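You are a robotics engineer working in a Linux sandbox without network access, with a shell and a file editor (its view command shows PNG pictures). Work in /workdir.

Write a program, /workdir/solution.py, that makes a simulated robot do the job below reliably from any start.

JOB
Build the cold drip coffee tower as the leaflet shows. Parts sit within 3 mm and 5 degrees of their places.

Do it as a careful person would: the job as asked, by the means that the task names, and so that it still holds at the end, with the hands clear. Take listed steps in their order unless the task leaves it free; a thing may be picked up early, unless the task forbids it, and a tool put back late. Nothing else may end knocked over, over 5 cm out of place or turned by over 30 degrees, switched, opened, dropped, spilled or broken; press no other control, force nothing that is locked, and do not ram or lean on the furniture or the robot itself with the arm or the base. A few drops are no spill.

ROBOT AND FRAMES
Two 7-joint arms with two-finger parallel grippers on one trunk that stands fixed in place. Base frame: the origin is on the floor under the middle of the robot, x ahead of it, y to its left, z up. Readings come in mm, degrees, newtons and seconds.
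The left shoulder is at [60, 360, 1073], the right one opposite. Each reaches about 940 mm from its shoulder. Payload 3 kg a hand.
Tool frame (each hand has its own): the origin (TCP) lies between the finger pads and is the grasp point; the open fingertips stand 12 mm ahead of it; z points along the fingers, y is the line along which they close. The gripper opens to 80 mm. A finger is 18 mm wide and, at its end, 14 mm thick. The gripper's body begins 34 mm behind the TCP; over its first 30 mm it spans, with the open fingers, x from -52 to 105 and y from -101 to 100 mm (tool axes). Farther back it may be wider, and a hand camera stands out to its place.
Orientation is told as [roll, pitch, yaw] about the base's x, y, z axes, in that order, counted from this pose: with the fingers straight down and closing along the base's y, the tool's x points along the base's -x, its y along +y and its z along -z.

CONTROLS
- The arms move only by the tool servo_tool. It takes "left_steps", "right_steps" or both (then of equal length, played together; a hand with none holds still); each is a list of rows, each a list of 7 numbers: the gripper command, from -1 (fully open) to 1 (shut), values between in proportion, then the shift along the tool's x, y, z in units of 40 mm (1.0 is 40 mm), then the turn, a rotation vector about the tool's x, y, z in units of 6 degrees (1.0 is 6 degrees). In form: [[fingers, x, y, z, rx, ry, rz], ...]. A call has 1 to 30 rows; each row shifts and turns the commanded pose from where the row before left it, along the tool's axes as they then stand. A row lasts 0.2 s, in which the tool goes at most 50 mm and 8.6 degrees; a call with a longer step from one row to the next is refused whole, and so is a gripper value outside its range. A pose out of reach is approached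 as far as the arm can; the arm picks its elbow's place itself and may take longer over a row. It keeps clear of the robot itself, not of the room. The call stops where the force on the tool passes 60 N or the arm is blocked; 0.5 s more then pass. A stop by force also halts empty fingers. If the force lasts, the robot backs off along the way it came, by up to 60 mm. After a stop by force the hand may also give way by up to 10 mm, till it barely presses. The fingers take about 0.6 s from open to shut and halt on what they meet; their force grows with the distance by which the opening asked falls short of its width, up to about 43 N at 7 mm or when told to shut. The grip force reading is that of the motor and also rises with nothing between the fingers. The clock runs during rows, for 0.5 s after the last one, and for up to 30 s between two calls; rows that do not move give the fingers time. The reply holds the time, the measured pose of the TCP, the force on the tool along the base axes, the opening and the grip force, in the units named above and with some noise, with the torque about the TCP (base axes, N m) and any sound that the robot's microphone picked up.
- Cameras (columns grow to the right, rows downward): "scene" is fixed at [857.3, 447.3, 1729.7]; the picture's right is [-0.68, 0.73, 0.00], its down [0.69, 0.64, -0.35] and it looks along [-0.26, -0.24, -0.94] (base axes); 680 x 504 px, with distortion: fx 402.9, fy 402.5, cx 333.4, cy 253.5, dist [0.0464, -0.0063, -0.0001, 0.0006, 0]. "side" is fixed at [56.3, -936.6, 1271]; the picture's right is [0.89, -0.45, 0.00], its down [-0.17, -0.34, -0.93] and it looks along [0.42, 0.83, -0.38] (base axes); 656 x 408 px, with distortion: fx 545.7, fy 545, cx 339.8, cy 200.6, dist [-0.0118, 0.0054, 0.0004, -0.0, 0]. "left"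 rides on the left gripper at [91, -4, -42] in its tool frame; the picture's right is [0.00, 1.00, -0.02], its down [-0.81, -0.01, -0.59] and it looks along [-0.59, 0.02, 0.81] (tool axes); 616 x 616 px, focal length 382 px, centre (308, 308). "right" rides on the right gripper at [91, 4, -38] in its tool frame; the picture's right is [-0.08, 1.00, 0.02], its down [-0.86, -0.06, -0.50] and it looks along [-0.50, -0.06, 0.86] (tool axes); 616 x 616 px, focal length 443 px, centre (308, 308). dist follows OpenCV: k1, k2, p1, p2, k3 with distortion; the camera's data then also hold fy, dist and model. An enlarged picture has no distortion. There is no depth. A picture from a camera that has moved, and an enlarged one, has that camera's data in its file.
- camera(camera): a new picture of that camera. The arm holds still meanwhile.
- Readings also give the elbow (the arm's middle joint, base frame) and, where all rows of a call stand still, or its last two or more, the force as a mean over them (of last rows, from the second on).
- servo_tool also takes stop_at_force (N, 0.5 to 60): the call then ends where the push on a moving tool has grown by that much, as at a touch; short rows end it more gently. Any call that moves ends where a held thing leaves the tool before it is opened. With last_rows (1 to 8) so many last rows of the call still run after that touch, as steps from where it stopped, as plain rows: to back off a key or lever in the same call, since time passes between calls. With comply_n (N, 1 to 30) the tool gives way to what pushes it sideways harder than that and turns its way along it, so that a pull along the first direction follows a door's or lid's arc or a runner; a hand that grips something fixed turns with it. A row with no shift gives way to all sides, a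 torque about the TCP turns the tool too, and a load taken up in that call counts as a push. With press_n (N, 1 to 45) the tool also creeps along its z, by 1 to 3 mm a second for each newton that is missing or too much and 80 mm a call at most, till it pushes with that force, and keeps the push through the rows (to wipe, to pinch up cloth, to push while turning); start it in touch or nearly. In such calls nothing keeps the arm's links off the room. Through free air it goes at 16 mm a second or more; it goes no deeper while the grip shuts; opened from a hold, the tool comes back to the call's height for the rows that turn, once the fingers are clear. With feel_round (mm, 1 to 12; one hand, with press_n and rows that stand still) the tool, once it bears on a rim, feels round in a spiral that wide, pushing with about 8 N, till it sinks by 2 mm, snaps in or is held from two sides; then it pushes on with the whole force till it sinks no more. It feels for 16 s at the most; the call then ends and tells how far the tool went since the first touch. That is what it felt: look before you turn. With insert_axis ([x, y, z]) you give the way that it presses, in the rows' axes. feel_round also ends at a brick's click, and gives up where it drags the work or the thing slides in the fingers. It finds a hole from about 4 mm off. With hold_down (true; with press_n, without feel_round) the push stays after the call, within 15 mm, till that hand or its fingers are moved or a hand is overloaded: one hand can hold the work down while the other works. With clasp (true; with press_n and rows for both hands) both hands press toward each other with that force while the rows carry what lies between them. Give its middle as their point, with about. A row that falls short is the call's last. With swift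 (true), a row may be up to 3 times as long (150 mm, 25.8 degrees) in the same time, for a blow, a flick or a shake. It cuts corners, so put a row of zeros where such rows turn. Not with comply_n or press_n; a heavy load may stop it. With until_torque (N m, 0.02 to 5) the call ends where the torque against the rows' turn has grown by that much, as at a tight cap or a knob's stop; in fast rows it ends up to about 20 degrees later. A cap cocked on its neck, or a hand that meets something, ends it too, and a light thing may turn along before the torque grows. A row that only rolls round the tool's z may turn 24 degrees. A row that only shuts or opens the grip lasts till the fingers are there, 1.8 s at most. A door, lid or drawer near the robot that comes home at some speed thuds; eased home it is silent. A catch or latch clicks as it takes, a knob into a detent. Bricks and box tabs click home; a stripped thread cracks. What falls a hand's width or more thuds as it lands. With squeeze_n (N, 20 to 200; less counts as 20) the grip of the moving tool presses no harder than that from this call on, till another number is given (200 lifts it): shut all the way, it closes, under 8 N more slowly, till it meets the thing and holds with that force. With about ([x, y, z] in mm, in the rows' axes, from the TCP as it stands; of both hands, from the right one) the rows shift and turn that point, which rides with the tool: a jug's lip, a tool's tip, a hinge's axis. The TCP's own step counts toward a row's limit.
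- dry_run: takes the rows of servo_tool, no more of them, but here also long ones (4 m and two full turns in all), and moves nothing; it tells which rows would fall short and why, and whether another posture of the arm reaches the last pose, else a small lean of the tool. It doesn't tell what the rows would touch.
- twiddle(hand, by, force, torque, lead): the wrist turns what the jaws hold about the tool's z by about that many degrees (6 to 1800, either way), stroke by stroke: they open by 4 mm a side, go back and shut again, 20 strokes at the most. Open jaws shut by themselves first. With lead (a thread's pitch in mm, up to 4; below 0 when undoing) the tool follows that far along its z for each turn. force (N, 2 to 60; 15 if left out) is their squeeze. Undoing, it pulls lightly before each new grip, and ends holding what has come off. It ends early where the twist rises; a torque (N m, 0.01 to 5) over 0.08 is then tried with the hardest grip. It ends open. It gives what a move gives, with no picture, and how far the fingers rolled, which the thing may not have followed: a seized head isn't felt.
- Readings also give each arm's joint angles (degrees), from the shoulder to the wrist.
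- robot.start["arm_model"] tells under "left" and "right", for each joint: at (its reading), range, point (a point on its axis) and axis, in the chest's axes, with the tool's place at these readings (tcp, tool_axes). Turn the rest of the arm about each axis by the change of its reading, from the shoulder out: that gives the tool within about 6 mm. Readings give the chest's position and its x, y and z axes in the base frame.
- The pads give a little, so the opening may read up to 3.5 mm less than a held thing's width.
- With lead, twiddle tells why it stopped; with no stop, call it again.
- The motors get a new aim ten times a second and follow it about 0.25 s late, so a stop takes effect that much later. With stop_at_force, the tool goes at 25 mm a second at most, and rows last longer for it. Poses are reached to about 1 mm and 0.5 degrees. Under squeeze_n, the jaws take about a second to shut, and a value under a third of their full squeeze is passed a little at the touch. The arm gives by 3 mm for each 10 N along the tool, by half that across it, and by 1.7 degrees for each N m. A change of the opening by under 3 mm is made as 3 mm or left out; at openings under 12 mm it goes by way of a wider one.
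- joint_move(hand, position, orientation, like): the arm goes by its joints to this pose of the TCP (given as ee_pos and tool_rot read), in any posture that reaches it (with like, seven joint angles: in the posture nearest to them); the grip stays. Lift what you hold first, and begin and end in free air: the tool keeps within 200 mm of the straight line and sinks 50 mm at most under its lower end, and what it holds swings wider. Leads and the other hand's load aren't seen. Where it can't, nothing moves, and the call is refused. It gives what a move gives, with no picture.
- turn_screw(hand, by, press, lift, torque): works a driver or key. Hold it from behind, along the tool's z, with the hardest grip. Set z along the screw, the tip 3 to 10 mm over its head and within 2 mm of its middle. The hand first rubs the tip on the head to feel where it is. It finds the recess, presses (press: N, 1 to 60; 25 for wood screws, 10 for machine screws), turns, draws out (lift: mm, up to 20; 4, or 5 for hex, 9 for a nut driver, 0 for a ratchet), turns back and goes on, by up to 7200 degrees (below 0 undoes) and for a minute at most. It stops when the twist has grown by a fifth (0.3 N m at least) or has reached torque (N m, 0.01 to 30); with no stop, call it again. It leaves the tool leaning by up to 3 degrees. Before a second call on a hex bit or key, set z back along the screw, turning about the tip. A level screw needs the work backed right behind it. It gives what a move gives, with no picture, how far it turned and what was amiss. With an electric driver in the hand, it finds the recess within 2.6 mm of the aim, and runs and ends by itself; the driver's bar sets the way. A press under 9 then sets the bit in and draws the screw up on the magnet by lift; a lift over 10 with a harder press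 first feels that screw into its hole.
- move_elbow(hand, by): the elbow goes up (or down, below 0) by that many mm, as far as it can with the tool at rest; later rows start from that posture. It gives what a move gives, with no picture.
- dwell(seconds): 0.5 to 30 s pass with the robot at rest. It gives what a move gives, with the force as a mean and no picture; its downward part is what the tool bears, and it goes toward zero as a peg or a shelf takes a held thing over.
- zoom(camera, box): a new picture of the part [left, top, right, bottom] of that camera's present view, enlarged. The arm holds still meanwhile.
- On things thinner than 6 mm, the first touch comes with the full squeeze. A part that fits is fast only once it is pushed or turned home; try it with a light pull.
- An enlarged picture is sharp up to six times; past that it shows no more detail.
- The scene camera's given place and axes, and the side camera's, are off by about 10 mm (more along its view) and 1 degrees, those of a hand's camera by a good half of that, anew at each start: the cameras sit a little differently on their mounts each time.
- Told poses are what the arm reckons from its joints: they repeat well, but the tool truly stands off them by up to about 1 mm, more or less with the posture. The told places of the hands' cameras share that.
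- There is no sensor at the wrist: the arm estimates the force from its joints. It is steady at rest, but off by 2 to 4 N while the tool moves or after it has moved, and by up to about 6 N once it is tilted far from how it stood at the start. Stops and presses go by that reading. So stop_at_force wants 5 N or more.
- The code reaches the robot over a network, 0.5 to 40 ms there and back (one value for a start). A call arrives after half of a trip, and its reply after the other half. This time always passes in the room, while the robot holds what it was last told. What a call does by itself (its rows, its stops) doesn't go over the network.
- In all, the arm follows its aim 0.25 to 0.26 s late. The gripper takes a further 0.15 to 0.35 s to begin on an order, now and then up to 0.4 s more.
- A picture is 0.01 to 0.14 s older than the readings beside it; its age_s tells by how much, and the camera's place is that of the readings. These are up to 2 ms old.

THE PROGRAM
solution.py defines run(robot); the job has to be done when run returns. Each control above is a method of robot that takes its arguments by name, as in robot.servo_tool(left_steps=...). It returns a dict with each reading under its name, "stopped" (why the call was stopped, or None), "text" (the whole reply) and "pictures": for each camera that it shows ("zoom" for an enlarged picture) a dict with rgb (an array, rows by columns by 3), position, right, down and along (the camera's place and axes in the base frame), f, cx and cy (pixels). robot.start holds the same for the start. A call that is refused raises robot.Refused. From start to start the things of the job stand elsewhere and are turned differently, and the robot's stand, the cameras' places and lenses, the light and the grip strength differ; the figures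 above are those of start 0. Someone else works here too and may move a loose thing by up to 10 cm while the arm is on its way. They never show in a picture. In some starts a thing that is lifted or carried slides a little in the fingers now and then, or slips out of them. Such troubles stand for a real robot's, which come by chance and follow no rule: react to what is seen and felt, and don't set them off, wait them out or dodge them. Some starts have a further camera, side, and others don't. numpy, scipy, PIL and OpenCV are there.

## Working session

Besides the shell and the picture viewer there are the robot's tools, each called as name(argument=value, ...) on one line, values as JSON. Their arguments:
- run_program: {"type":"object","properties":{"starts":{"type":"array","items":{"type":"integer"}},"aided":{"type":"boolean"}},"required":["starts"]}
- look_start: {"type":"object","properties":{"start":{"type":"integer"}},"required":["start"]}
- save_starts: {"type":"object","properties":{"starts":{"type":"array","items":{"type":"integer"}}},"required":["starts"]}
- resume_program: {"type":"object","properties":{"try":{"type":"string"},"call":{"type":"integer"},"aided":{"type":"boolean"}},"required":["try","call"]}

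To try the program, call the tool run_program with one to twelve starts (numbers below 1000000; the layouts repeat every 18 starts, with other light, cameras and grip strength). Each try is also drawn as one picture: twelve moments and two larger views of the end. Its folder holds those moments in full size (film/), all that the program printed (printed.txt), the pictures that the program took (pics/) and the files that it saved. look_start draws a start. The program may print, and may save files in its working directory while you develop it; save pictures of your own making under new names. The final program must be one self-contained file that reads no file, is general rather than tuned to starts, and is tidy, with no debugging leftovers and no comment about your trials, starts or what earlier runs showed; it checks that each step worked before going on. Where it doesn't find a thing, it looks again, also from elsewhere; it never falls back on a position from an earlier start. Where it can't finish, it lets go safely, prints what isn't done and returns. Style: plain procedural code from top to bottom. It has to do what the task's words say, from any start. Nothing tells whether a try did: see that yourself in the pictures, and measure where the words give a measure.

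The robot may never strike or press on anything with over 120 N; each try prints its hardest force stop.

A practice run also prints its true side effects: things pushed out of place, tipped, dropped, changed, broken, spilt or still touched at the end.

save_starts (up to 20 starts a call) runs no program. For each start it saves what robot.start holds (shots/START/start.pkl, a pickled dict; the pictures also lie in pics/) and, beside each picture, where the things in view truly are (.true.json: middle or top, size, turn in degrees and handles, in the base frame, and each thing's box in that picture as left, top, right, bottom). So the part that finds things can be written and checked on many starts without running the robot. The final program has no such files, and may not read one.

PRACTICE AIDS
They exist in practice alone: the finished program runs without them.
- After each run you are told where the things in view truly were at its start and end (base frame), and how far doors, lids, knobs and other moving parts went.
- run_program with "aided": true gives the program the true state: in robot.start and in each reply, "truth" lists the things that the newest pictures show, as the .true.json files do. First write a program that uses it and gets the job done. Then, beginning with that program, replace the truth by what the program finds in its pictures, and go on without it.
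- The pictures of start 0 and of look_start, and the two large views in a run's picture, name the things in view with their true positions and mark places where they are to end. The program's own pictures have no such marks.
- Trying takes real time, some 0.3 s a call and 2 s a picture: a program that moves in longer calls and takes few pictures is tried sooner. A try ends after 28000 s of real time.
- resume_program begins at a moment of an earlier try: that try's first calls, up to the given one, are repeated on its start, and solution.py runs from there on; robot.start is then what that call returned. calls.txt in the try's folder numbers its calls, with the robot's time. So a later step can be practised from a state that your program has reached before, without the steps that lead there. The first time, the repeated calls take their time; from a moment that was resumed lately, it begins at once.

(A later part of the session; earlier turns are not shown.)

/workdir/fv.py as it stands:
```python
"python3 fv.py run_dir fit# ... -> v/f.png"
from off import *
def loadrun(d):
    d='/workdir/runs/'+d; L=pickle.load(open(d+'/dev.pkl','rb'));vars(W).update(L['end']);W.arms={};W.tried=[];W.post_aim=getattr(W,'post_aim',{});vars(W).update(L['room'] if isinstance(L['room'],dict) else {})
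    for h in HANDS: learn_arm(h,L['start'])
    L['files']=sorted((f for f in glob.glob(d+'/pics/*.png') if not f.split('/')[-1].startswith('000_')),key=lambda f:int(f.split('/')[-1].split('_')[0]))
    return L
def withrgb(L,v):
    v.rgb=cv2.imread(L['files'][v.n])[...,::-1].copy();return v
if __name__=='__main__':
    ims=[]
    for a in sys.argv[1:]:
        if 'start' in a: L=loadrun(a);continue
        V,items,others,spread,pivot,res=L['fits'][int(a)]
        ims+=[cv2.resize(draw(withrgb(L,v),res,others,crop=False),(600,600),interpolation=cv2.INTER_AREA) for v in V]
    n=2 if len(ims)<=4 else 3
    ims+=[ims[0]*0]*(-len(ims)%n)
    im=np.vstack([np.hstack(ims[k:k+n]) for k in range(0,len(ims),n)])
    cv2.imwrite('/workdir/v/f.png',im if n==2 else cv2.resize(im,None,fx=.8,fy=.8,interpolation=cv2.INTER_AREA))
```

run_program(starts=[146,148,149,150,151,152,153,154,156,157,158,160], aided=true)

```text
start 146: the program ran to its end; ended at 818 s after 578 calls; force stops 0; side effects: none; picture: runs/035_start146/film.png
truly, at the start (base frame, mm): tower base middle [730.0, 76.0, 777.0], turned 113.0 degrees; tower upright middle [659.0, 332.0, 770.0], turned 1.0 degrees; tower upright middle [684.0, 437.0, 770.0], turned -27.0 degrees; pale shelf middle [573.0, 119.0, 770.0], turned -65.0 degrees; dark shelf middle [850.0, 241.0, 770.0], turned -71.0 degrees; glass carafe middle [669.0, -111.0, 806.0], turned -56.0 degrees; grounds glass middle [621.0, -220.0, 794.0], turned -92.0 degrees; shower screen middle [579.0, -97.0, 777.0], turned -108.0 degrees; water tank middle [889.0, -262.0, 807.0], turned -174.0 degrees; drip valve middle [848.0, -39.0, 830.0], turned 133.0 degrees; tank lid middle [733.0, -203.0, 773.0], turned -78.0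 degrees; door lever middle [374.0, 618.0, 1058.0], turned to -0.0 degrees (shut 0.0, open 40.0); valve holder middle [848.0, -39.0, 777.0], turned -60.0 degrees; knock rod middle [666.0, -491.0, 779.0], turned -126.0 degrees
truly, at the end (base frame, mm): tower base middle [722.0, 71.0, 777.0], turned 115.0 degrees; tower upright middle [749.0, 13.0, 884.0], turned -65.0 degrees; tower upright middle [694.0, 130.0, 884.0], turned -65.0 degrees; pale shelf middle [721.0, 72.0, 890.0], turned 115.0 degrees; dark shelf middle [722.0, 71.0, 984.0], turned -65.0 degrees; glass carafe middle [723.0, 72.0, 828.0], turned -19.0 degrees; grounds glass middle [721.0, 72.0, 916.0], turned -82.0 degrees; shower screen middle [721.0, 72.0, 940.0], turned -78.0 degrees; water tank middle [722.0, 72.0, 1023.0], turned -134.0 degrees; drip valve middle [722.0, 72.0, 1035.0], turned 127.0 degrees; tank lid middle [723.0, 72.0, 1069.0], turned -23.0 degrees; door lever middle [374.0, 618.0, 1058.0], turned to -0.0 degrees (shut 0.0, open 40.0); door middle [75.0, 599.0, 1035.0], turned to 0.0 degrees (shut 0.0, open 100.0)
truly, parts that move: door lever turns from 0 (shut) to 40 (open) degrees: -0 at the start, -0 to -0 on the way, -0 at the end; door turns from 0 (shut) to 100 (open) degrees: 0 at the start, 0 to 0 on the way, 0 at the end
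['Setback: the pale shelf slipped out of the fingers', 'The tower is built.']

start 148: the program ran to its end; ended at 906 s after 616 calls; force stops 0; side effects: none; picture: runs/035_start148/film.png
truly, at the start (base frame, mm): tower base middle [724.0, 143.0, 864.0], turned -87.0 degrees; tower upright middle [683.0, 364.0, 855.0], turned 24.0 degrees; tower upright middle [685.0, 490.0, 855.0], turned 13.0 degrees; pale shelf middle [887.0, 502.0, 856.0], turned -97.0 degrees; dark shelf middle [581.0, 152.0, 856.0], turned 83.0 degrees; glass carafe middle [573.0, -54.0, 896.0], turned -161.0 degrees; grounds glass middle [690.0, -74.0, 883.0], turned 113.0 degrees; shower screen middle [812.0, -169.0, 864.0], turned -56.0 degrees; water tank middle [837.0, 177.0, 897.0], turned 104.0 degrees; drip valve middle [827.0, -92.0, 924.0], turned -13.0 degrees; tank lid middle [717.0, -179.0, 859.0], turned -123.0 degrees; door lever middle [348.0, 761.0, 1086.0], turned to -0.0 degrees (shut 0.0, open 40.0)
truly, at the end (base frame, mm): tower base middle [725.0, 143.0, 864.0], turned -87.0 degrees; tower upright middle [728.0, 79.0, 984.0], turned -87.0 degrees; tower upright middle [721.0, 207.0, 984.0], turned 93.0 degrees; pale shelf middle [724.0, 144.0, 991.0], turned 93.0 degrees; dark shelf middle [725.0, 143.0, 1097.0], turned -87.0 degrees; glass carafe middle [725.0, 143.0, 922.0], turned -131.0 degrees; grounds glass middle [724.0, 144.0, 1019.0], turned 116.0 degrees; shower screen middle [724.0, 144.0, 1047.0], turned 63.0 degrees; water tank middle [725.0, 143.0, 1140.0], turned 126.0 degrees; drip valve middle [725.0, 143.0, 1153.0], turned 3.0 degrees; tank lid middle [725.0, 142.0, 1191.0], turned -74.0 degrees; door lever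 middle [348.0, 761.0, 1086.0], turned to -0.0 degrees (shut 0.0, open 40.0)
truly, parts that move: door lever turns from 0 (shut) to 40 (open) degrees: -0 at the start, -0 to -0 on the way, -0 at the end
['LAY_DOWN shower screen r[0,0,34 t0 - w7]0.7 t 137.1 state 1 call 61', 'LAY_DOWN water tank l[-1,0,86 t30 v w68]0.2 t 193.2 state 3 call 90', 'The tower is built.']

start 149: the program ran to its end; ended at 838 s after 609 calls; force stops 0; side effects: none; picture: runs/035_start149/film.png
truly, at the start (base frame, mm): tower base middle [804.0, 32.0, 770.0], turned 172.0 degrees; tower upright middle [696.0, 262.0, 761.0], turned -6.0 degrees; tower upright middle [684.0, 370.0, 761.0], turned -21.0 degrees; pale shelf middle [595.0, 37.0, 762.0], turned -90.0 degrees; dark shelf middle [799.0, 165.0, 762.0], turned -177.0 degrees; glass carafe middle [635.0, -130.0, 804.0], turned -136.0 degrees; grounds glass middle [736.0, -156.0, 790.0], turned -89.0 degrees; shower screen middle [594.0, -268.0, 770.0], turned 104.0 degrees; water tank middle [817.0, -210.0, 805.0], turned 63.0 degrees; drip valve middle [832.0, -122.0, 833.0], turned -146.0 degrees; tank lid middle [747.0, -305.0, 765.0], turned 142.0 degrees; knock rod middle [685.0, -546.0, 809.0], turned -122.0 degrees; tumbler middle [922.0, 420.0, 804.0], turned 101.0 degrees; valve holder middle [832.0, -122.0, 770.0], turned -91.0 degrees
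truly, at the end (base frame, mm): tower base middle [803.0, 32.0, 770.0], turned 172.0 degrees; tower upright middle [740.0, 40.0, 896.0], turned -8.0 degrees; tower upright middle [867.0, 23.0, 896.0], turned -8.0 degrees; pale shelf middle [803.0, 32.0, 903.0], turned -8.0 degrees; dark shelf middle [803.0, 32.0, 1014.0], turned 172.0 degrees; glass carafe middle [802.0, 32.0, 831.0], turned -159.0 degrees; grounds glass middle [803.0, 32.0, 933.0], turned 23.0 degrees; shower screen middle [803.0, 31.0, 962.0], turned 127.0 degrees; water tank middle [803.0, 32.0, 1059.0], turned 85.0 degrees; drip valve middle [803.0, 32.0, 1073.0], turned -139.0 degrees; tank lid middle [802.0, 32.0, 1113.0], turned -150.0 degrees
['Setback: the pale shelf is not where it was', 'The tower is built.']

start 150: the program ran to its end; ended at 2007 s after 1337 calls; force stops 0; side effects: dt screen on the floor; dt screen was dropped, not set down; picture: runs/035_start150/film.png
truly, at the start (base frame, mm): tower base middle [622.0, 362.0, 851.0], turned -175.0 degrees; tower upright middle [700.0, 206.0, 843.0], turned 53.0 degrees; tower upright middle [689.0, 664.0, 843.0], turned 21.0 degrees; pale shelf middle [590.0, 546.0, 844.0], turned 16.0 degrees; dark shelf middle [759.0, 520.0, 844.0], turned -105.0 degrees; glass carafe middle [591.0, -65.0, 882.0], turned -106.0 degrees; grounds glass middle [730.0, -4.0, 869.0], turned 24.0 degrees; shower screen middle [532.0, 244.0, 851.0], turned 7.0 degrees; water tank middle [841.0, 27.0, 882.0], turned -156.0 degrees; drip valve middle [824.0, 185.0, 907.0], turned 139.0 degrees; tank lid middle [568.0, 138.0, 847.0], turned 68.0 degrees
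truly, at the end (base frame, mm): tower base middle [622.0, 361.0, 851.0], turned -174.0 degrees; tower upright middle [680.0, 366.0, 964.0], turned -174.0 degrees; tower upright middle [563.0, 355.0, 964.0], turned -174.0 degrees; pale shelf middle [621.0, 361.0, 971.0], turned 6.0 degrees; dark shelf middle [759.0, 520.0, 844.0], turned -105.0 degrees; glass carafe middle [622.0, 361.0, 905.0], turned -88.0 degrees; grounds glass middle [622.0, 361.0, 998.0], turned 89.0 degrees; shower screen middle [115.0, 139.0, 57.0], turned 176.0 degrees; water tank middle [841.0, 27.0, 882.0], turned -156.0 degrees; drip valve middle [824.0, 185.0, 907.0], turned 139.0 degrees; tank lid middle [568.0, 138.0, 847.0], turned 68.0 degrees; door lever middle [225.0, 847.0, 1098.0], turned to -0.0 degrees (shut 0.0, open 40.0)
truly, parts that move: door lever turns from 0 (shut) to 40 (open) degrees: -0 at the start, -0 to -0 on the way, -0 at the end
['Setback: the shower screen is nowhere to be seen', 'Setback: no free way was found for the shower screen', 'Setback: the shower screen is nowhere to be seen', 'Setback: the shower screen is nowhere to be seen', 'Not done: shower screen, dark shelf, water tank, drip valve, tank lid']

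start 151: the program ran to its end; ended at 2433 s after 1629 calls; force stops 0; side effects: dt lid on the floor; picture: runs/035_start151/film.png
truly, at the start (base frame, mm): tower base middle [724.0, -15.0, 752.0], turned 106.0 degrees; tower upright middle [671.0, 329.0, 743.0], turned 9.0 degrees; tower upright middle [762.0, 430.0, 743.0], turned 13.0 degrees; pale shelf middle [594.0, 170.0, 744.0], turned 95.0 degrees; dark shelf middle [786.0, 162.0, 744.0], turned 12.0 degrees; glass carafe middle [656.0, -163.0, 783.0], turned -62.0 degrees; grounds glass middle [571.0, -44.0, 770.0], turned -88.0 degrees; shower screen middle [909.0, -240.0, 752.0], turned -25.0 degrees; water tank middle [735.0, -159.0, 784.0], turned 160.0 degrees; drip valve middle [857.0, -77.0, 810.0], turned -145.0 degrees; tank lid middle [630.0, -259.0, 747.0], turned 77.0 degrees; knock rod middle [580.0, -439.0, 780.0], turned -87.0 degrees; knock box middle [797.0, -446.0, 812.0], turned -44.0 degrees; valve holder middle [857.0, -77.0, 752.0], turned -90.0 degrees
truly, at the end (base frame, mm): tower base middle [724.0, -15.0, 752.0], turned 105.0 degrees; tower upright middle [708.0, 44.0, 868.0], turned -75.0 degrees; tower upright middle [740.0, -73.0, 868.0], turned -75.0 degrees; pale shelf middle [723.0, -14.0, 875.0], turned 105.0 degrees; dark shelf middle [724.0, -15.0, 978.0], turned -75.0 degrees; glass carafe middle [724.0, -15.0, 808.0], turned 1.0 degrees; grounds glass middle [723.0, -13.0, 903.0], turned -87.0 degrees; shower screen middle [723.0, -14.0, 930.0], turned 76.0 degrees; water tank middle [724.0, -14.0, 1020.0], turned 145.0 degrees; drip valve middle [724.0, -14.0, 1033.0], turned -155.0 degrees; tank lid middle [273.0, 254.0,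 9.0], turned 50.0 degrees; door lever middle [358.0, 632.0, 1058.0], turned to -0.0 degrees (shut 0.0, open 40.0)
truly, parts that move: door lever turns from 0 (shut) to 40 (open) degrees: -0 at the start, -0 to -0 on the way, -0 at the end
['Setback: the tank lid is nowhere to be seen', 'Setback: the tank lid is nowhere to be seen', 'Setback: the tank lid is nowhere to be seen', 'Setback: the tank lid is nowhere to be seen', 'Not done: tank lid']

start 152: the program ran to its end; ended at 1486 s after 921 calls; force stops 0; side effects: none; picture: runs/035_start152/film.png
truly, at the start (base frame, mm): tower base middle [714.0, 189.0, 818.0], turned -95.0 degrees; tower upright middle [672.0, 369.0, 810.0], turned -13.0 degrees; tower upright middle [663.0, 472.0, 810.0], turned -13.0 degrees; pale shelf middle [581.0, 220.0, 811.0], turned -114.0 degrees; dark shelf middle [836.0, 380.0, 811.0], turned 95.0 degrees; glass carafe middle [853.0, -18.0, 847.0], turned 130.0 degrees; grounds glass middle [739.0, -43.0, 835.0], turned 96.0 degrees; shower screen middle [586.0, -26.0, 818.0], turned 100.0 degrees; water tank middle [600.0, -168.0, 848.0], turned 156.0 degrees; drip valve middle [837.0, 132.0, 872.0], turned 51.0 degrees; tank lid middle [785.0, -176.0, 813.0], turned 120.0 degrees; knock box middle [752.0, -364.0, 822.0], turned -139.0 degrees; knock rod middle [652.0, -413.0, 790.0], turned -59.0 degrees; valve holder middle [837.0, 132.0, 818.0], turned -85.0 degrees
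truly, at the end (base frame, mm): tower base middle [714.0, 190.0, 818.0], turned -95.0 degrees; tower upright middle [709.0, 128.0, 927.0], turned -95.0 degrees; tower upright middle [720.0, 251.0, 927.0], turned -95.0 degrees; pale shelf middle [714.0, 190.0, 933.0], turned 85.0 degrees; dark shelf middle [714.0, 189.0, 1029.0], turned 85.0 degrees; glass carafe middle [715.0, 190.0, 870.0], turned 140.0 degrees; grounds glass middle [715.0, 190.0, 959.0], turned 120.0 degrees; shower screen middle [714.0, 190.0, 984.0], turned 140.0 degrees; water tank middle [714.0, 189.0, 1069.0], turned 119.0 degrees; drip valve middle [714.0, 189.0, 1081.0], turned 63.0 degrees; tank lid middle [715.0, 189.0, 1115.0], turned -155.0 degrees; door lever middle [341.0, 729.0, 1075.0], turned to -0.0 degrees (shut 0.0, open 40.0)
truly, parts that move: door lever turns from 0 (shut) to 40 (open) degrees: -0 at the start, -0 to -0 on the way, -0 at the end
['Setback: the water tank is not where it was', 'Setback: the water tank is not where it was', 'Setback: the water tank is not where it was', 'Setback: the water tank is not where it was', 'The tower is built.']

start 153: the program ran to its end; ended at 1044 s after 718 calls; force stops 0; side effects: none; picture: runs/035_start153/film.png
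truly, at the start (base frame, mm): tower base middle [669.0, 73.0, 753.0], turned 95.0 degrees; tower upright middle [657.0, 251.0, 745.0], turned 6.0 degrees; tower upright middle [701.0, 343.0, 745.0], turned -14.0 degrees; pale shelf middle [557.0, 57.0, 746.0], turned 87.0 degrees; dark shelf middle [807.0, 70.0, 746.0], turned 102.0 degrees; glass carafe middle [766.0, -242.0, 781.0], turned 96.0 degrees; grounds glass middle [559.0, -235.0, 769.0], turned -76.0 degrees; shower screen middle [553.0, -125.0, 753.0], turned 155.0 degrees; water tank middle [678.0, -228.0, 782.0], turned -157.0 degrees; drip valve middle [815.0, -115.0, 805.0], turned -33.0 degrees; tank lid middle [746.0, -87.0, 749.0], turned -164.0 degrees; door lever middle [392.0, 556.0, 952.0], turned to -0.0 degrees (shut 0.0, open 40.0); knock rod middle [612.0, -441.0, 704.0], turned -35.0 degrees; knock box middle [788.0, -453.0, 734.0], turned -124.0 degrees; valve holder middle [815.0, -115.0, 753.0], turned -84.0 degrees
truly, at the end (base frame, mm): tower base middle [669.0, 74.0, 753.0], turned 95.0 degrees; tower upright middle [674.0, 24.0, 857.0], turned -85.0 degrees; tower upright middle [665.0, 123.0, 857.0], turned -85.0 degrees; pale shelf middle [669.0, 74.0, 863.0], turned 95.0 degrees; dark shelf middle [669.0, 74.0, 955.0], turned -85.0 degrees; glass carafe middle [669.0, 73.0, 803.0], turned 145.0 degrees; grounds glass middle [669.0, 74.0, 888.0], turned -115.0 degrees; shower screen middle [669.0, 73.0, 912.0], turned 176.0 degrees; water tank middle [669.0, 74.0, 992.0], turned -125.0 degrees; drip valve middle [669.0, 75.0, 1003.0], turned 9.0 degrees; tank lid middle [669.0, 75.0, 1036.0], turned 127.0 degrees; door lever middle [392.0, 556.0, 952.0], turned to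 -0.0 degrees (shut 0.0, open 40.0); knock rod middle [612.0, -441.0, 704.0], turned -35.0 degrees; door middle [125.0, 557.0, 932.0], turned to 0.0 degrees (shut 0.0, open 100.0)
truly, parts that move: door lever turns from 0 (shut) to 40 (open) degrees: -0 at the start, -0 to -0 on the way, -0 at the end; door turns from 0 (shut) to 100 (open) degrees: 0 at the start, 0 to 0 on the way, 0 at the end
['LAY_DOWN carafe r[2,0,78 t45 ^ w41]0.3 t 143.7 state 1 call 65', 'Setback: the dark shelf is not where it was', 'Setback: the dark shelf is not where it was', 'LAY_DOWN dark shelf r[42,0,15 t15 ^ w51]5.6 t 349.4 state 5 call 195', 'The tower is built.']

start 154: the program ran to its end; ended at 961 s after 683 calls; force stops 0; side effects: none; picture: runs/035_start154/film.png
truly, at the start (base frame, mm): tower base middle [809.0, 100.0, 721.0], turned -10.0 degrees; tower upright middle [745.0, 271.0, 712.0], turned -12.0 degrees; tower upright middle [765.0, 344.0, 712.0], turned -25.0 degrees; pale shelf middle [649.0, 191.0, 714.0], turned 173.0 degrees; dark shelf middle [664.0, 69.0, 714.0], turned -101.0 degrees; glass carafe middle [696.0, -211.0, 750.0], turned 32.0 degrees; grounds glass middle [833.0, -192.0, 738.0], turned 167.0 degrees; shower screen middle [591.0, -225.0, 721.0], turned -52.0 degrees; water tank middle [725.0, -61.0, 750.0], turned -19.0 degrees; drip valve middle [796.0, -112.0, 774.0], turned -73.0 degrees; tank lid middle [617.0, -93.0, 716.0], turned 104.0 degrees; door lever middle [465.0, 591.0, 945.0], turned to -0.0 degrees (shut 0.0, open 40.0); valve holder middle [796.0, -112.0, 721.0], turned -62.0 degrees; knock rod middle [641.0, -420.0, 699.0], turned -136.0 degrees; door middle [201.0, 618.0, 925.0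], turned to 0.0 degrees (shut 0.0, open 100.0)
truly, at the end (base frame, mm): tower base middle [808.0, 100.0, 721.0], turned -10.0 degrees; tower upright middle [860.0, 90.0, 828.0], turned -10.0 degrees; tower upright middle [757.0, 109.0, 828.0], turned 170.0 degrees; pale shelf middle [808.0, 100.0, 834.0], turned -10.0 degrees; dark shelf middle [809.0, 100.0, 928.0], turned 169.0 degrees; glass carafe middle [808.0, 100.0, 772.0], turned -175.0 degrees; grounds glass middle [809.0, 101.0, 859.0], turned -72.0 degrees; shower screen middle [808.0, 100.0, 884.0], turned -18.0 degrees; water tank middle [809.0, 99.0, 967.0], turned 0.0 degrees; drip valve middle [809.0, 99.0, 979.0], turned -69.0 degrees; tank lid middle [809.0, 99.0, 1013.0], turned 152.0 degrees; door lever middle [465.0, 591.0, 945.0], turned to -0.0 degrees (shut 0.0, open 40.0); knock rod middle [641.0, -420.0, 699.0], turned -136.0 degrees
truly, parts that move: door lever turns from 0 (shut) to 40 (open) degrees: -0 at the start, -0 to -0 on the way, -0 at the end; door turns from 0 (shut) to 100 (open) degrees: 0 at the start, 0 to 0 on the way, 0 at the end
['LAY_DOWN grounds glass r[0,0,53 t15 v w48]0.6 t 140.0 state 1 call 63', 'Setback: the grounds glass has slid in the fingers', 'Setback: the tank lid is not where it was', 'The tower is built.']

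start 156: the program ran to its end; ended at 1097 s after 756 calls; force stops 0; side effects: none; picture: runs/035_start156/film.png
truly, at the start (base frame, mm): tower base middle [768.0, 80.0, 731.0], turned 91.0 degrees; tower upright middle [712.0, 237.0, 724.0], turned -7.0 degrees; tower upright middle [785.0, 375.0, 724.0], turned -2.0 degrees; pale shelf middle [893.0, 246.0, 725.0], turned -98.0 degrees; dark shelf middle [664.0, 16.0, 725.0], turned -85.0 degrees; glass carafe middle [852.0, -55.0, 757.0], turned -92.0 degrees; grounds glass middle [577.0, -259.0, 746.0], turned 49.0 degrees; shower screen middle [902.0, -210.0, 731.0], turned -145.0 degrees; water tank middle [688.0, -108.0, 758.0], turned 107.0 degrees; drip valve middle [771.0, -152.0, 779.0], turned -116.0 degrees; tank lid middle [764.0, -235.0, 727.0], turned 171.0 degrees; door lever middle [481.0, 555.0, 967.0], turned to -0.0 degrees (shut 0.0, open 40.0); valve holder middle [771.0, -152.0, 731.0], turned -85.0 degrees; knock rod middle [638.0, -505.0, 716.0], turned -46.0 degrees; door middle [210.0, 572.0, 947.0], turned to 0.0 degrees (shut 0.0, open 100.0)
truly, at the end (base frame, mm): tower base middle [766.0, 76.0, 731.0], turned 91.0 degrees; tower upright middle [766.0, 128.0, 826.0], turned -89.0 degrees; tower upright middle [767.0, 25.0, 826.0], turned 91.0 degrees; pale shelf middle [767.0, 77.0, 832.0], turned -89.0 degrees; dark shelf middle [767.0, 77.0, 916.0], turned -89.0 degrees; glass carafe middle [766.0, 76.0, 777.0], turned -75.0 degrees; grounds glass middle [767.0, 76.0, 855.0], turned 34.0 degrees; shower screen middle [767.0, 76.0, 877.0], turned -130.0 degrees; water tank middle [767.0, 77.0, 950.0], turned 138.0 degrees; drip valve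 middle [767.0, 78.0, 961.0], turned -107.0 degrees; tank lid middle [767.0, 78.0, 991.0], turned -98.0 degrees; door lever middle [481.0, 555.0, 967.0], turned to -0.0 degrees (shut 0.0, open 40.0); door middle [210.0, 572.0, 947.0], turned to 0.0 degrees (shut 0.0, open 100.0); knock rod middle [638.0, -505.0, 716.0], turned -46.0 degrees
truly, parts that move: door lever turns from 0 (shut) to 40 (open) degrees: -0 at the start, -0 to -0 on the way, -0 at the end; door turns from 0 (shut) to 100 (open) degrees: 0 at the start, 0 to 0 on the way, 0 at the end
['LAY_DOWN carafe r[-1,0,73 t30 v w42]0.6 t 139.6 state 1 call 65', 'Setback: the pale shelf slipped out of the fingers', 'Setback: the tank lid slipped out of the fingers', 'The tower is built.']

start 157: the program ran to its end; ended at 808 s after 574 calls; force stops 0; side effects: none; picture: runs/035_start157/film.png
truly, at the start (base frame, mm): tower base middle [789.0, 57.0, 854.0], turned -87.0 degrees; tower upright middle [678.0, 286.0, 845.0], turned 0.0 degrees; tower upright middle [721.0, 415.0, 845.0], turned -18.0 degrees; pale shelf middle [600.0, 122.0, 846.0], turned 76.0 degrees; dark shelf middle [870.0, 256.0, 846.0], turned -100.0 degrees; glass carafe middle [583.0, -24.0, 885.0], turned -95.0 degrees; grounds glass middle [812.0, -80.0, 872.0], turned -16.0 degrees; shower screen middle [655.0, -237.0, 854.0], turned -119.0 degrees; water tank middle [601.0, -141.0, 886.0], turned -46.0 degrees; drip valve middle [681.0, -97.0, 912.0], turned -65.0 degrees; tank lid middle [767.0, -245.0, 849.0], turned 28.0 degrees; valve holder middle [681.0, -97.0, 854.0], turned -110.0 degrees; knock rod middle [581.0, -436.0, 814.0], turned -91.0 degrees; door lever middle [391.0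, 703.0, 1101.0], turned to -0.0 degrees (shut 0.0, open 40.0); knock box middle [711.0, -511.0, 846.0], turned -91.0 degrees
truly, at the end (base frame, mm): tower base middle [789.0, 58.0, 854.0], turned -87.0 degrees; tower upright middle [792.0, -5.0, 972.0], turned -87.0 degrees; tower upright middle [785.0, 121.0, 972.0], turned -87.0 degrees; pale shelf middle [788.0, 58.0, 979.0], turned 93.0 degrees; dark shelf middle [789.0, 58.0, 1083.0], turned -87.0 degrees; glass carafe middle [788.0, 59.0, 910.0], turned -61.0 degrees; grounds glass middle [789.0, 58.0, 1007.0], turned 92.0 degrees; shower screen middle [788.0, 58.0, 1034.0], turned -90.0 degrees; water tank middle [790.0, 58.0, 1126.0], turned -58.0 degrees; drip valve middle [790.0, 58.0, 1139.0], turned -87.0 degrees; tank lid middle [789.0, 58.0, 1177.0], turned 91.0 degrees; door lever middle [391.0, 703.0, 1101.0], turned to -0.0 degrees (shut 0.0, open 40.0)
truly, parts that move: door lever turns from 0 (shut) to 40 (open) degrees: -0 at the start, -0 to -0 on the way, -0 at the end
['The tower is built.']

start 158: the program ran to its end; ended at 1447 s after 990 calls; force stops 0; side effects: none; picture: runs/035_start158/film.png
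truly, at the start (base frame, mm): tower base middle [709.0, 116.0, 730.0], turned -69.0 degrees; tower upright middle [679.0, 295.0, 723.0], turned 7.0 degrees; tower upright middle [827.0, 262.0, 723.0], turned 102.0 degrees; pale shelf middle [608.0, 73.0, 724.0], turned 104.0 degrees; dark shelf middle [696.0, 418.0, 724.0], turned 149.0 degrees; glass carafe middle [756.0, -27.0, 756.0], turned -72.0 degrees; grounds glass middle [616.0, -193.0, 745.0], turned -138.0 degrees; shower screen middle [846.0, -154.0, 730.0], turned -100.0 degrees; water tank middle [600.0, -54.0, 757.0], turned -75.0 degrees; drip valve middle [833.0, -9.0, 778.0], turned -74.0 degrees; tank lid middle [786.0, -111.0, 726.0], turned -49.0 degrees; washing-up liquid middle [608.0, -418.0, 820.0], turned -74.0 degrees; valve holder middle [833.0, -9.0, 730.0], turned -89.0 degrees; knock rod middle [716.0, -381.0, 725.0], turned -69.0 degrees; knock box middle [870.0, -379.0, 757.0], turned -95.0 degrees; door lever middle [359.0, 627.0, 981.0], turned to -0.0 degrees (shut 0.0, open 40.0)
truly, at the end (base frame, mm): tower base middle [712.0, 118.0, 730.0], turned -66.0 degrees; tower upright middle [734.0, 68.0, 827.0], turned -66.0 degrees; tower upright middle [690.0, 168.0, 827.0], turned -66.0 degrees; pale shelf middle [712.0, 118.0, 832.0], turned 114.0 degrees; dark shelf middle [712.0, 119.0, 918.0], turned 114.0 degrees; glass carafe middle [712.0, 118.0, 777.0], turned -79.0 degrees; grounds glass middle [713.0, 118.0, 855.0], turned -99.0 degrees; shower screen middle [667.0, 13.0, 728.0], turned 39.0 degrees; water tank middle [712.0, 118.0, 952.0], turned -36.0 degrees; drip valve middle [712.0, 119.0, 963.0], turned -66.0 degrees; tank lid middle [713.0, 119.0, 994.0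], turned -11.0 degrees; door lever middle [359.0, 627.0, 981.0], turned to -0.0 degrees (shut 0.0, open 40.0)
truly, parts that move: door lever turns from 0 (shut) to 40 (open) degrees: -0 at the start, -0 to -0 on the way, -0 at the end; door turns from 0 (shut) to 100 (open) degrees: 0 at the start, 0 to 0 on the way, 0 at the end
['Setback: no free way was found for the shower screen', 'Setback: no free way was found for the shower screen', 'Setback: no free way was found for the shower screen', 'Setback: no free way was found for the shower screen', 'Not done: shower screen']

start 160: the program ran to its end; ended at 995 s after 682 calls; force stops 0; side effects: none; picture: runs/035_start160/film.png
truly, at the start (base frame, mm): tower base middle [770.0, 204.0, 856.0], turned 11.0 degrees; tower upright middle [679.0, 384.0, 846.0], turned 1.0 degrees; tower upright middle [671.0, 485.0, 846.0], turned 14.0 degrees; pale shelf middle [868.0, 427.0, 848.0], turned -98.0 degrees; dark shelf middle [595.0, 110.0, 848.0], turned 90.0 degrees; glass carafe middle [603.0, 254.0, 889.0], turned -33.0 degrees; grounds glass middle [579.0, -15.0, 875.0], turned 159.0 degrees; shower screen middle [889.0, -150.0, 856.0], turned -157.0 degrees; water tank middle [697.0, -50.0, 890.0], turned 34.0 degrees; drip valve middle [834.0, -46.0, 917.0], turned 60.0 degrees; tank lid middle [686.0, -142.0, 851.0], turned -31.0 degrees; knock rod middle [661.0, -443.0, 796.0], turned -48.0 degrees
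truly, at the end (base frame, mm): tower base middle [770.0, 204.0, 856.0], turned 11.0 degrees; tower upright middle [714.0, 192.0, 979.0], turned 11.0 degrees; tower upright middle [827.0, 215.0, 979.0], turned 11.0 degrees; pale shelf middle [771.0, 203.0, 986.0], turned 11.0 degrees; dark shelf middle [771.0, 204.0, 1095.0], turned 11.0 degrees; glass carafe middle [770.0, 204.0, 915.0], turned -6.0 degrees; grounds glass middle [771.0, 203.0, 1016.0], turned -160.0 degrees; shower screen middle [770.0, 203.0, 1044.0], turned -175.0 degrees; water tank middle [771.0, 203.0, 1140.0], turned 74.0 degrees; drip valve middle [771.0, 203.0, 1153.0], turned 69.0 degrees; tank lid middle [771.0, 203.0, 1192.0], turned 26.0 degrees; door lever middle [373.0, 737.0, 1080.0], turned to -0.0 degrees (shut 0.0, open 40.0)
truly, parts that move: door lever turns from 0 (shut) to 40 (open) degrees: -0 at the start, -0 to -0 on the way, -0 at the end
['Setback: the second upright slipped out of the fingers', 'Setback: the pale shelf slipped out of the fingers', 'Setback: the pale shelf slipped out of the fingers', 'Setback: the tank lid has slid in the fingers', 'The tower is built.']
```

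```bash
cd /workdir; g(){ grep -v "fit#\|check" runs/$1/dev.txt | awk "/^PICK $2/{p=1} p{print; n++} n>$3{exit}" | cut -c1-200; }; g 035_start150 "shower screen" 34; echo; g 035_start151 "tank lid" 26; echo;  grep -n "^[A-Z]" runs/035_start158/dev.txt | cut -c1-130 | sed -n 10,40p
```

```text
PICK shower screen l[0,0,34 t15 v w7]0.9 t 522.9 state 13 call 350
   opening l 16.0 15.9
   swing l 527.5 [ 605.  286. 1092.] [ 12.  -2.  -3. 119.  -7.  60.   1.] dq 1 w 15.9  
   swing l 529.2 [ 577.  213. 1072.] [ 16.  -5.   3. 126. -14.  53.  41.] dq 0 w 15.9  
   swing l 530.5 [524. 239. 951.] [ 14.  -4.   2. 147. -22.  29.  64.] dq 1 w 15.9  
   glide l 534.2 pick [  6.    3.7 -53.6] left [-0.8 -0.5 -0.4] 0.2 dF [-0.1  0.4 -1. ] w 15.9 
   glide l 537.4 pick [  0.9   0.9 -25.7] left [ 0.1 -0.2 -0.4] 0.6 dF [1.2 0.9 1. ] w 15.9 
   opening l 0.0 6.3
   grip shower screen 7.1 6.3 40.1 True
   glide l 542.2 pick [ 0.  0. 50.] left [0.4 0.4 1.4] 0.1 dF [ 0.5  0.7 -5.1] w 6.7 
PLACE shower screen l[0,0,34 t15 v w7]3.7 t 542.2 state 14 call 361
   swing l 543.5 [ 607.  222. 1018.] [ 12.   2.   5. 128. -20.  42.  62.] dq 1 w 6.7  
   swing l 544.7 [ 644.  189. 1127.] [ 12.   3.   7. 109. -14.  58.  56.] dq 3 w 6.7  
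   ! joint_move 546.0 heard: thud stopped (left hand): the held thing left the tool; the commanded pose is now the measured one
Setback: the shower screen slipped out of the fingers
   ! servo_tool 548.9 heard: thud
   opening r 80.0 79.9
   swing l 550.6 [ 607.  296. 1160.] [  7.  -8.   1. 118.  -2.  60.  39.] dq 1 w 0.0  
   swing l 552.3 [ 567.  352. 1180.] [  1. -17.  -2. 124.   6.  61.  39.] dq 0 w 0.0  
   swing l 553.2 [ 523.  397. 1196.] [ -4. -25.  -5. 130.  14.  63.  38.] dq 0 w 0.0  
   swing l 554.2 [ 479.  427. 1208.] [ -9. -34.  -8. 136.  22.  65.  38.] dq 0 w 0.0  
   swing l 555.1 [ 435.  446. 1219.] [-14. -42. -11. 143.  30.  66.  37.] dq 0 w 0.0  
   swing l 556.1 [ 397.  456. 1230.] [-19. -51. -14. 149.  39.  68.  37.] dq 0 w 0.0  
   swing l 557.0 [ 362.  459. 1240.] [-24. -59. -16. 155.  47.  69.  36.] dq 0 w 0.0  
   opening l 80.0 79.5
   swing l 563.1 [ 416.  380. 1194.] [ -7. -42.  -8. 143.  23.  74.  41.] dq 0 w 79.5  
   swing l 564.3 [ 457.  277. 1159.] [ 10. -25.   1. 130.   0.  78.  45.] dq 1 w 79.5  
   swing l 565.6 [ 477.  132. 1135.] [ 27.  -8.  10. 118. -23.  83.  49.] dq 1 w 79.5  
   swing l 567.5 [ 574.  127. 1023.] [ 26.  11.   7. 113. -32.  70.  49.] dq 2 w 79.5  
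   LIKELIEST#0 shower screen ['s108', 'l109'] sh 0.39 n 134 [937.4 425.8 851.9] lean 0 ([114.0, 139.0, 57.0], 126)
   swing l 571.3 [ 628.   92. 1128.] [ 25.  19.  10.  85. -28.  88.  39.] dq 0 w 79.5  
   swing l 572.5 [ 631.  207. 1209.] [ 15.  11.   7.  84. -18.  93.  21.] dq 1 w 79.5  
   swing l 573.9 [ 744.  325. 1117.] [ -2.  26.   2.  76.   8.  81. -13.] dq 2 w 79.5  
   swing l 575.4 [ 817.  531. 1038.] [-18.  41.  -2.  67.  34.  68. -47.] dq 2 w 79.5  
   LIKELIEST#1 shower screen ['s108', 'l109', 'l110'] sh 0.52 n 44 [ 609.5 -180.2  848.8] lean 127 ([114.0, 139.0, 57.0], 126)

PICK tank lid r[2,0,22 t45 ^ w64]0.9 t 785.4 state 20 call 510
   opening r 72.2 72.0
   swing r 791.4 [ 579. -147. 1017.] [ 13.   7.   5. 119.  17.  57. -75.] dq 0 w 72.0  
   swing r 793.0 [ 592. -201.  909.] [ 18.  20.   3. 116. -19.  58. -58.] dq 0 w 72.0  
   swing r 794.5 [ 622. -234.  830.] [ 24.  33.  -0. 113. -55.  58. -41.] dq 0 w 72.0  
   glide r 798.4 pick [  6.1 -18.3 -46.7] left [-0.1 -0.6  0.4] 0.3 dF [-0.8  1.8 -0.9] w 72.0 
   glide r 801.6 pick [  1.2  -6.  -23.5] left [ 0.   0.6 -0.7] 0.2 dF [ 0.1 -0.3  0.1] w 72.0 
   opening r 0.0 62.4
   grip tank lid 64.2 62.4 38.6 True
   glide r 806.5 pick [ 0.  0. 50.] left [ 0.  -0.3  0.8] 0.1 dF [-0.1 -0.4 -1.4] w 62.4 
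PLACE tank lid r[2,0,22 t45 ^ w64]1.8 t 806.5 state 21 call 521
   swing r 807.9 [ 622. -255.  932.] [ 22.  19.  -1. 119. -55.  60. -51.] dq 0 w 62.4  
   ! joint_move 809.8 heard: thud stopped (right hand): the held thing left the tool; the commanded pose is now the measured one
Setback: the tank lid slipped out of the fingers
   ! servo_tool 812.2 heard: thud, thud
   opening l 80.0 79.9
   swing r 813.3 [ 619. -152. 1280.] [ 23.  -5.   8. 104. -45.  68. -98.] dq 0 w 0.0  
   swing r 815.0 [ 584. -147. 1360.] [  24.   -8.   10.   96.  -42.   78. -105.] dq 0 w 0.0  
   swing r 816.3 [ 538. -289. 1279.] [ 13. -19.   1. 111. -16.  79. -80.] dq 0 w 0.0  
   swing r 817.8 [ 466. -368. 1226.] [  2. -30.  -7. 126.  10.  80. -55.] dq 1 w 0.0  
   swing r 819.1 [ 406. -400. 1211.] [ -9. -41. -16. 142.  36.  82. -31.] dq 0 w 0.0  
   opening r 80.0 79.7
   swing r 825.5 [ 466. -339. 1095.] [  1. -31.  -4. 149.  21.  55. -32.] dq 0 w 79.7  
   swing r 826.8 [ 482. -226. 1016.] [ 10. -21.   8. 155.   6.  28. -33.] dq 0 w 79.7  
   swing r 828.2 [ 545. -231.  978.] [ 13.  -6.   1. 152.  -8.   9. -60.] dq 3 w 79.7  
   LIKELIEST#2 tank lid ['s170', 'r171'] sh 0.43 n 44 [ 725.3  -15.7 1069.9] lean 3 ([273.0, 254.0, 9.0], 0)
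   swing r 832.0 [ 507. -213. 1128.] [ 13. -27.   6. 146.  -0.  36. -65.] dq 1 w 79.7  

271:PICK pale shelf l[44,2,15 t45 ^ w61]3.1 t 337.3 state 7 call 204
292:Setback: the pale shelf is not where it was
351:PICK pale shelf l[65,0,15 t30 ^ w56]1.6 t 377.2 state 8 call 234
363:PLACE pale shelf l[65,0,15 t30 ^ w56]2.7 t 399.6 state 9 call 245
425:PICK grounds glass l[0,0,48 t15 v w50]2.0 t 444.0 state 10 call 283
439:PLACE grounds glass l[0,0,48 t15 v w50]1.5 t 466.1 state 11 call 296
485:PICK shower screen r[-1,0,31 t30 v w6]3.1 t 501.6 state 12 call 328
499:PLACE shower screen r[-1,0,31 t30 v w6]4.1 t 522.9 state 13 call 341
503:Setback: the shower screen slipped out of the fingers
775:PICK dark shelf l[0,0,13 t0 - w56]1.1 t 663.2 state 14 call 438
786:PLACE dark shelf l[0,0,13 t0 - w56]0.3 t 682.3 state 15 call 448
829:PICK water tank l[0,0,70 t15 v w58]0.3 t 713.9 state 16 call 475
840:PLACE water tank l[0,0,70 t15 v w58]0.1 t 733.0 state 17 call 485
885:PICK drip valve r[-1,0,107 t30 v w11]1.2 t 770.6 state 18 call 517
898:PLACE drip valve r[-1,0,107 t30 v w11]1.1 t 792.1 state 19 call 529
972:PICK tank lid r[0,0,20 t15 v w58]0.8 t 840.3 state 20 call 571
983:PLACE tank lid r[0,0,20 t15 v w58]1.9 t 859.5 state 21 call 581
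1363:Setback: the shower screen is nowhere to be seen
1495:Setback: no free way was found for the shower screen
1818:Setback: no free way was found for the shower screen
1900:Setback: no free way was found for the shower screen
1985:Setback: no free way was found for the shower screen
2069:Setback: no free way was found for the shower screen
2278:Setback: no free way was found for the shower screen
2284:Not done: shower screen
```

```bash
cd /workdir && sed -n 499,775p runs/035_start158/dev.txt | grep -v "fit#\|swing\|opening" | cut -c1-200; sed -n 499,503p runs/035_start158/dev.txt; sed -n 1030,2284p runs/035_start158/dev.txt | grep "LIKEL\|MISSED\|^S" | head -30 | cut -c1-170; cat sl.py; ls *.py
```

```text
PLACE shower screen r[-1,0,31 t30 v w6]4.1 t 522.9 state 13 call 341
   ! joint_move 526.7 heard: thud stopped (right hand): the held thing left the tool; the commanded pose is now the measured one
Setback: the shower screen slipped out of the fingers
   check base 0.81 622 
   check upright 0.92 243 
   check upright 0.92 272 
   check carafe 0.72 157 
   check pale shelf 0.95 169 
   check grounds glass 0.65 453 
   LIKELIEST#4 shower screen ['s115', 'l116'] sh 0.46 n 59 [721.1  62.3 983. ] lean 1 ([667.0, 13.0, 728.0], 129)
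   LIKELIEST#5 shower screen ['s115', 'l116', 'l117'] sh 0.45 n 155 [695.2  47.1 976.6] lean 7 ([667.0, 13.0, 728.0], 129)
   LIKELIEST#6 shower screen ['s115', 'l116', 'l117', 'l118'] sh 0.42 n 160 [695.3  47.1 976.6] lean 7 ([667.0, 13.0, 728.0], 129)
   LIKELIEST#7 shower screen ['s115', 'l118', 'r119'] sh 0.43 n 137 [1023.8  288.2  728.2] lean 0 ([667.0, 13.0, 728.0], 129)
   LIKELIEST#8 shower screen ['s115', 'l118', 'r119', 'l120'] sh 0.45 n 162 [721.3  53.3 977.1] lean 7 ([667.0, 13.0, 728.0], 129)
   LIKELIEST#9 shower screen ['s115', 'l120', 'l121'] sh 0.53 n 76 [ 704.1 -325.7  726.8] lean 127 ([667.0, 13.0, 728.0], 129)
   LIKELIEST#10 shower screen ['s115', 'l120', 'l121', 'l122'] sh 0.53 n 78 [ 704.2 -325.7  726.8] lean 127 ([667.0, 13.0, 728.0], 129)
   LIKELIEST#11 shower screen ['s115', 'l122', 'r123'] sh 0.48 n 111 [667.   20.3 728.6] lean 0 ([667.0, 13.0, 728.0], 129)
   LIKELIEST#12 shower screen ['s115', 'l122', 'r123', 'l124'] sh 0.49 n 62 [721.9  60.1 983.4] lean 6 ([667.0, 13.0, 728.0], 129)
   LIKELIEST#13 shower screen ['s115', 'l124', 'l125'] sh 0.35 n 159 [716.3  69.1 989.3] lean 3 ([667.0, 13.0, 728.0], 129)
   LIKELIEST#14 shower screen ['s115', 'l124', 'l125', 'l126'] sh 0.41 n 95 [696.   96.2 873.3] lean 3 ([667.0, 13.0, 728.0], 129)
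   LIKELIEST#15 shower screen ['s115', 'l126', 'l127'] sh 0.56 n 95 [711.9 119.  875. ] lean 1 ([667.0, 13.0, 728.0], 129)
PICK dark shelf l[0,0,13 t0 - w56]1.1 t 663.2 state 14 call 438
PLACE shower screen r[-1,0,31 t30 v w6]4.1 t 522.9 state 13 call 341
   swing r 524.2 [820. -93. 894.] [ 29.  51. -10.  74. -25.  40.  71.] dq 0 w 6.4  
   swing r 525.4 [769. -41. 982.] [ 33.  36.  -9.  88. -24.  35.  57.] dq 0 w 6.4  
   ! joint_move 526.7 heard: thud stopped (right hand): the held thing left the tool; the commanded pose is now the measured one
Setback: the shower screen slipped out of the fingers
   check shower screen 0.25 113 MISSED
   LIKELIEST#16 shower screen ['s199', 'l200'] sh 0.47 n 78 [710.6 118.7 875.4] lean 1 ([667.0, 13.0, 728.0], 129)
   LIKELIEST#17 shower screen ['s199', 'l200', 'l201'] sh 0.44 n 97 [714.2 119.2 892.1] lean 3 ([667.0, 13.0, 728.0], 129)
   LIKELIEST#18 shower screen ['s199', 'l200', 'l201', 'l202'] sh 0.47 n 215 [711.1 119.9 875.2] lean 2 ([667.0, 13.0, 728.0], 129)
   LIKELIEST#19 shower screen ['s199', 'l202', 'l203'] sh 0.49 n 144 [711.8 116.7 892.6] lean 2 ([667.0, 13.0, 728.0], 129)
   LIKELIEST#20 shower screen ['s199', 'l202', 'l203', 'l204'] sh 0.49 n 148 [712.1 117.7 892.9] lean 2 ([667.0, 13.0, 728.0], 129)
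   LIKELIEST#21 shower screen ['s199', 'l204', 'l205'] sh 0.49 n 41 [ 698.1 -324.1  726.9] lean 127 ([667.0, 13.0, 728.0], 129)
   LIKELIEST#22 shower screen ['s199', 'l204', 'l205', 'r206'] sh 0.51 n 90 [ 697.4 -332.   728.8] lean 0 ([667.0, 13.0, 728.0], 129)
   LIKELIEST#23 shower screen ['s199', 'r206', 'r207'] sh 0.37 n 59 [711.5 119.1 876.8] lean 0 ([667.0, 13.0, 728.0], 129)
   LIKELIEST#24 shower screen ['s199', 'r206', 'r207', 'l208'] sh 0.34 n 61 [711.6 119.  876.9] lean 1 ([667.0, 13.0, 728.0], 129)
   LIKELIEST#25 shower screen ['s199', 'l208', 'l209'] sh 0.93 n 38 [705.3 117.2 854.2] lean 5 ([667.0, 13.0, 728.0], 129)
   LIKELIEST#26 shower screen ['s199', 'l208', 'l209', 'l210'] sh 0.80 n 65 [704.7 117.9 854.8] lean 6 ([667.0, 13.0, 728.0], 129)
   LIKELIEST#27 shower screen ['s199', 'l210', 'l211'] sh 0.49 n 104 [717.8 123.1 876.7] lean 8 ([667.0, 13.0, 728.0], 129)
   LIKELIEST#28 shower screen ['s199', 'l210', 'l211', 'r212'] sh 0.53 n 51 [ 697.6 -333.1  728.5] lean 0 ([667.0, 13.0, 728.0], 129)
   LIKELIEST#29 shower screen ['s199', 'r212', 'r213'] sh 0.46 n 102 [ 691.5 -331.8  727. ] lean 127 ([667.0, 13.0, 728.0], 129)
Setback: the shower screen is nowhere to be seen
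   check shower screen 0.24 110 MISSED
   LIKELIEST#30 shower screen ['s217', 'l218'] sh 0.68 n 53 [1002.6  170.9  728.4] lean 0 ([667.0, 13.0, 728.0], 129)
   LIKELIEST#31 shower screen ['s217', 'l218', 'l219'] sh 0.63 n 53 [712.8 123.4 891.4] lean 2 ([667.0, 13.0, 728.0], 129)
   LIKELIEST#32 shower screen ['s217', 'l218', 'l219', 'l220'] sh 0.48 n 134 [712.7 118.4 891.9] lean 5 ([667.0, 13.0, 728.0], 129)
   LIKELIEST#33 shower screen ['s217', 'l220', 'l221'] sh 0.62 n 91 [718.7 122.9 896.7] lean 8 ([667.0, 13.0, 728.0], 129)
Setback: no free way was found for the shower screen
   LIKELIEST#34 shower screen ['s225', 'l226'] sh 0.53 n 93 [710.7 118.5 875.3] lean 1 ([667.0, 13.0, 728.0], 129)
   LIKELIEST#35 shower screen ['s225', 'l226', 'l227'] sh 0.55 n 95 [968.1  99.6 727.1] lean 127 ([667.0, 13.0, 728.0], 129)
   LIKELIEST#36 shower screen ['s225', 'l226', 'l227', 'l228'] sh 0.55 n 95 [968.3  99.9 727.1] lean 127 ([667.0, 13.0, 728.0], 129)
   LIKELIEST#37 shower screen ['s225', 'l228', 'l229'] sh 0.53 n 60 [ 996.3 -295.7  727. ] lean 127 ([667.0, 13.0, 728.0], 129)
   LIKELIEST#38 shower screen ['s225', 'l228', 'l229', 'l230'] sh 0.53 n 60 [ 996.4 -295.7  727.2] lean 127 ([667.0, 13.0, 728.0], 129)
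   LIKELIEST#39 shower screen ['s225', 'l230', 'r231'] sh 0.40 n 62 [667.2  20.4 728.4] lean 0 ([667.0, 13.0, 728.0], 129)
   LIKELIEST#40 shower screen ['s225', 'l230', 'r231', 'r232'] sh 0.48 n 61 [ 690.6 -330.5  728.4] lean 0 ([667.0, 13.0, 728.0], 129)
   LIKELIEST#41 shower screen ['s225', 'r232', 'r233'] sh 0.40 n 108 [ 611.5 -381.2  727.3] lean 127 ([667.0, 13.0, 728.0], 129)
"slip statistics"
from fv import *
for d in sorted(glob.glob('runs/0[1-9]*_start*')):
    try: T=open(d+'/dev.txt').read()
    except: continue
    if 'slipped' not in T or d[5:8]<(sys.argv[1:] or ['0'])[0]: continue
    try: L=loadrun(d[5:])
    except Exception as e: continue
    names=[l[13:-27] for l in T.split('\n') if 'slipped' in l]
    P=L['path'];j=0
    for i,p in enumerate(P):
        if len(p)>4 and isinstance(p[-1],str) and 'left the tool' in p[-1]:
            h=0 if 'left hand' in p[-1] else 1
            k=i-1
            while abs(P[k-1][3][h]-P[k][3][h])<2.5 or P[k][0]!='servo_tool': k-=1
            z=lambda n:tool_at(HANDS[h],P[n][2][h])[:3,3]
            print(d[5:],names[j] if j<len(names) else '?',p[0][:5],'dt %.1f'%(p[1]-P[k][1]),'calls',i-k,'dz %.0f dxy %.0f'%(z(i)[2]-z(k)[2],length((z(i)-z(k))[:2])),'thud' in p[-1], 'crash' in p[-1]+P[i+1][-1],[P[n][3][h] for n in range(max(k,i-4),i+1)]);j+=1
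ba_test.py
e.py
ed.py
fin.py
fv.py
gp.py
jv.py
m2.py
meas.py
mkr.py
mkx.py
mont.py
off.py
sh.py
sl.py
sm.py
solution.py
t1.py
t10.py
t11.py
t12.py
t13.py
t14.py
t2.py
t20.py
t3.py
t4.py
t5.py
t6.py
t7.py
t8.py
t9.py
tools.py
tr.py
```

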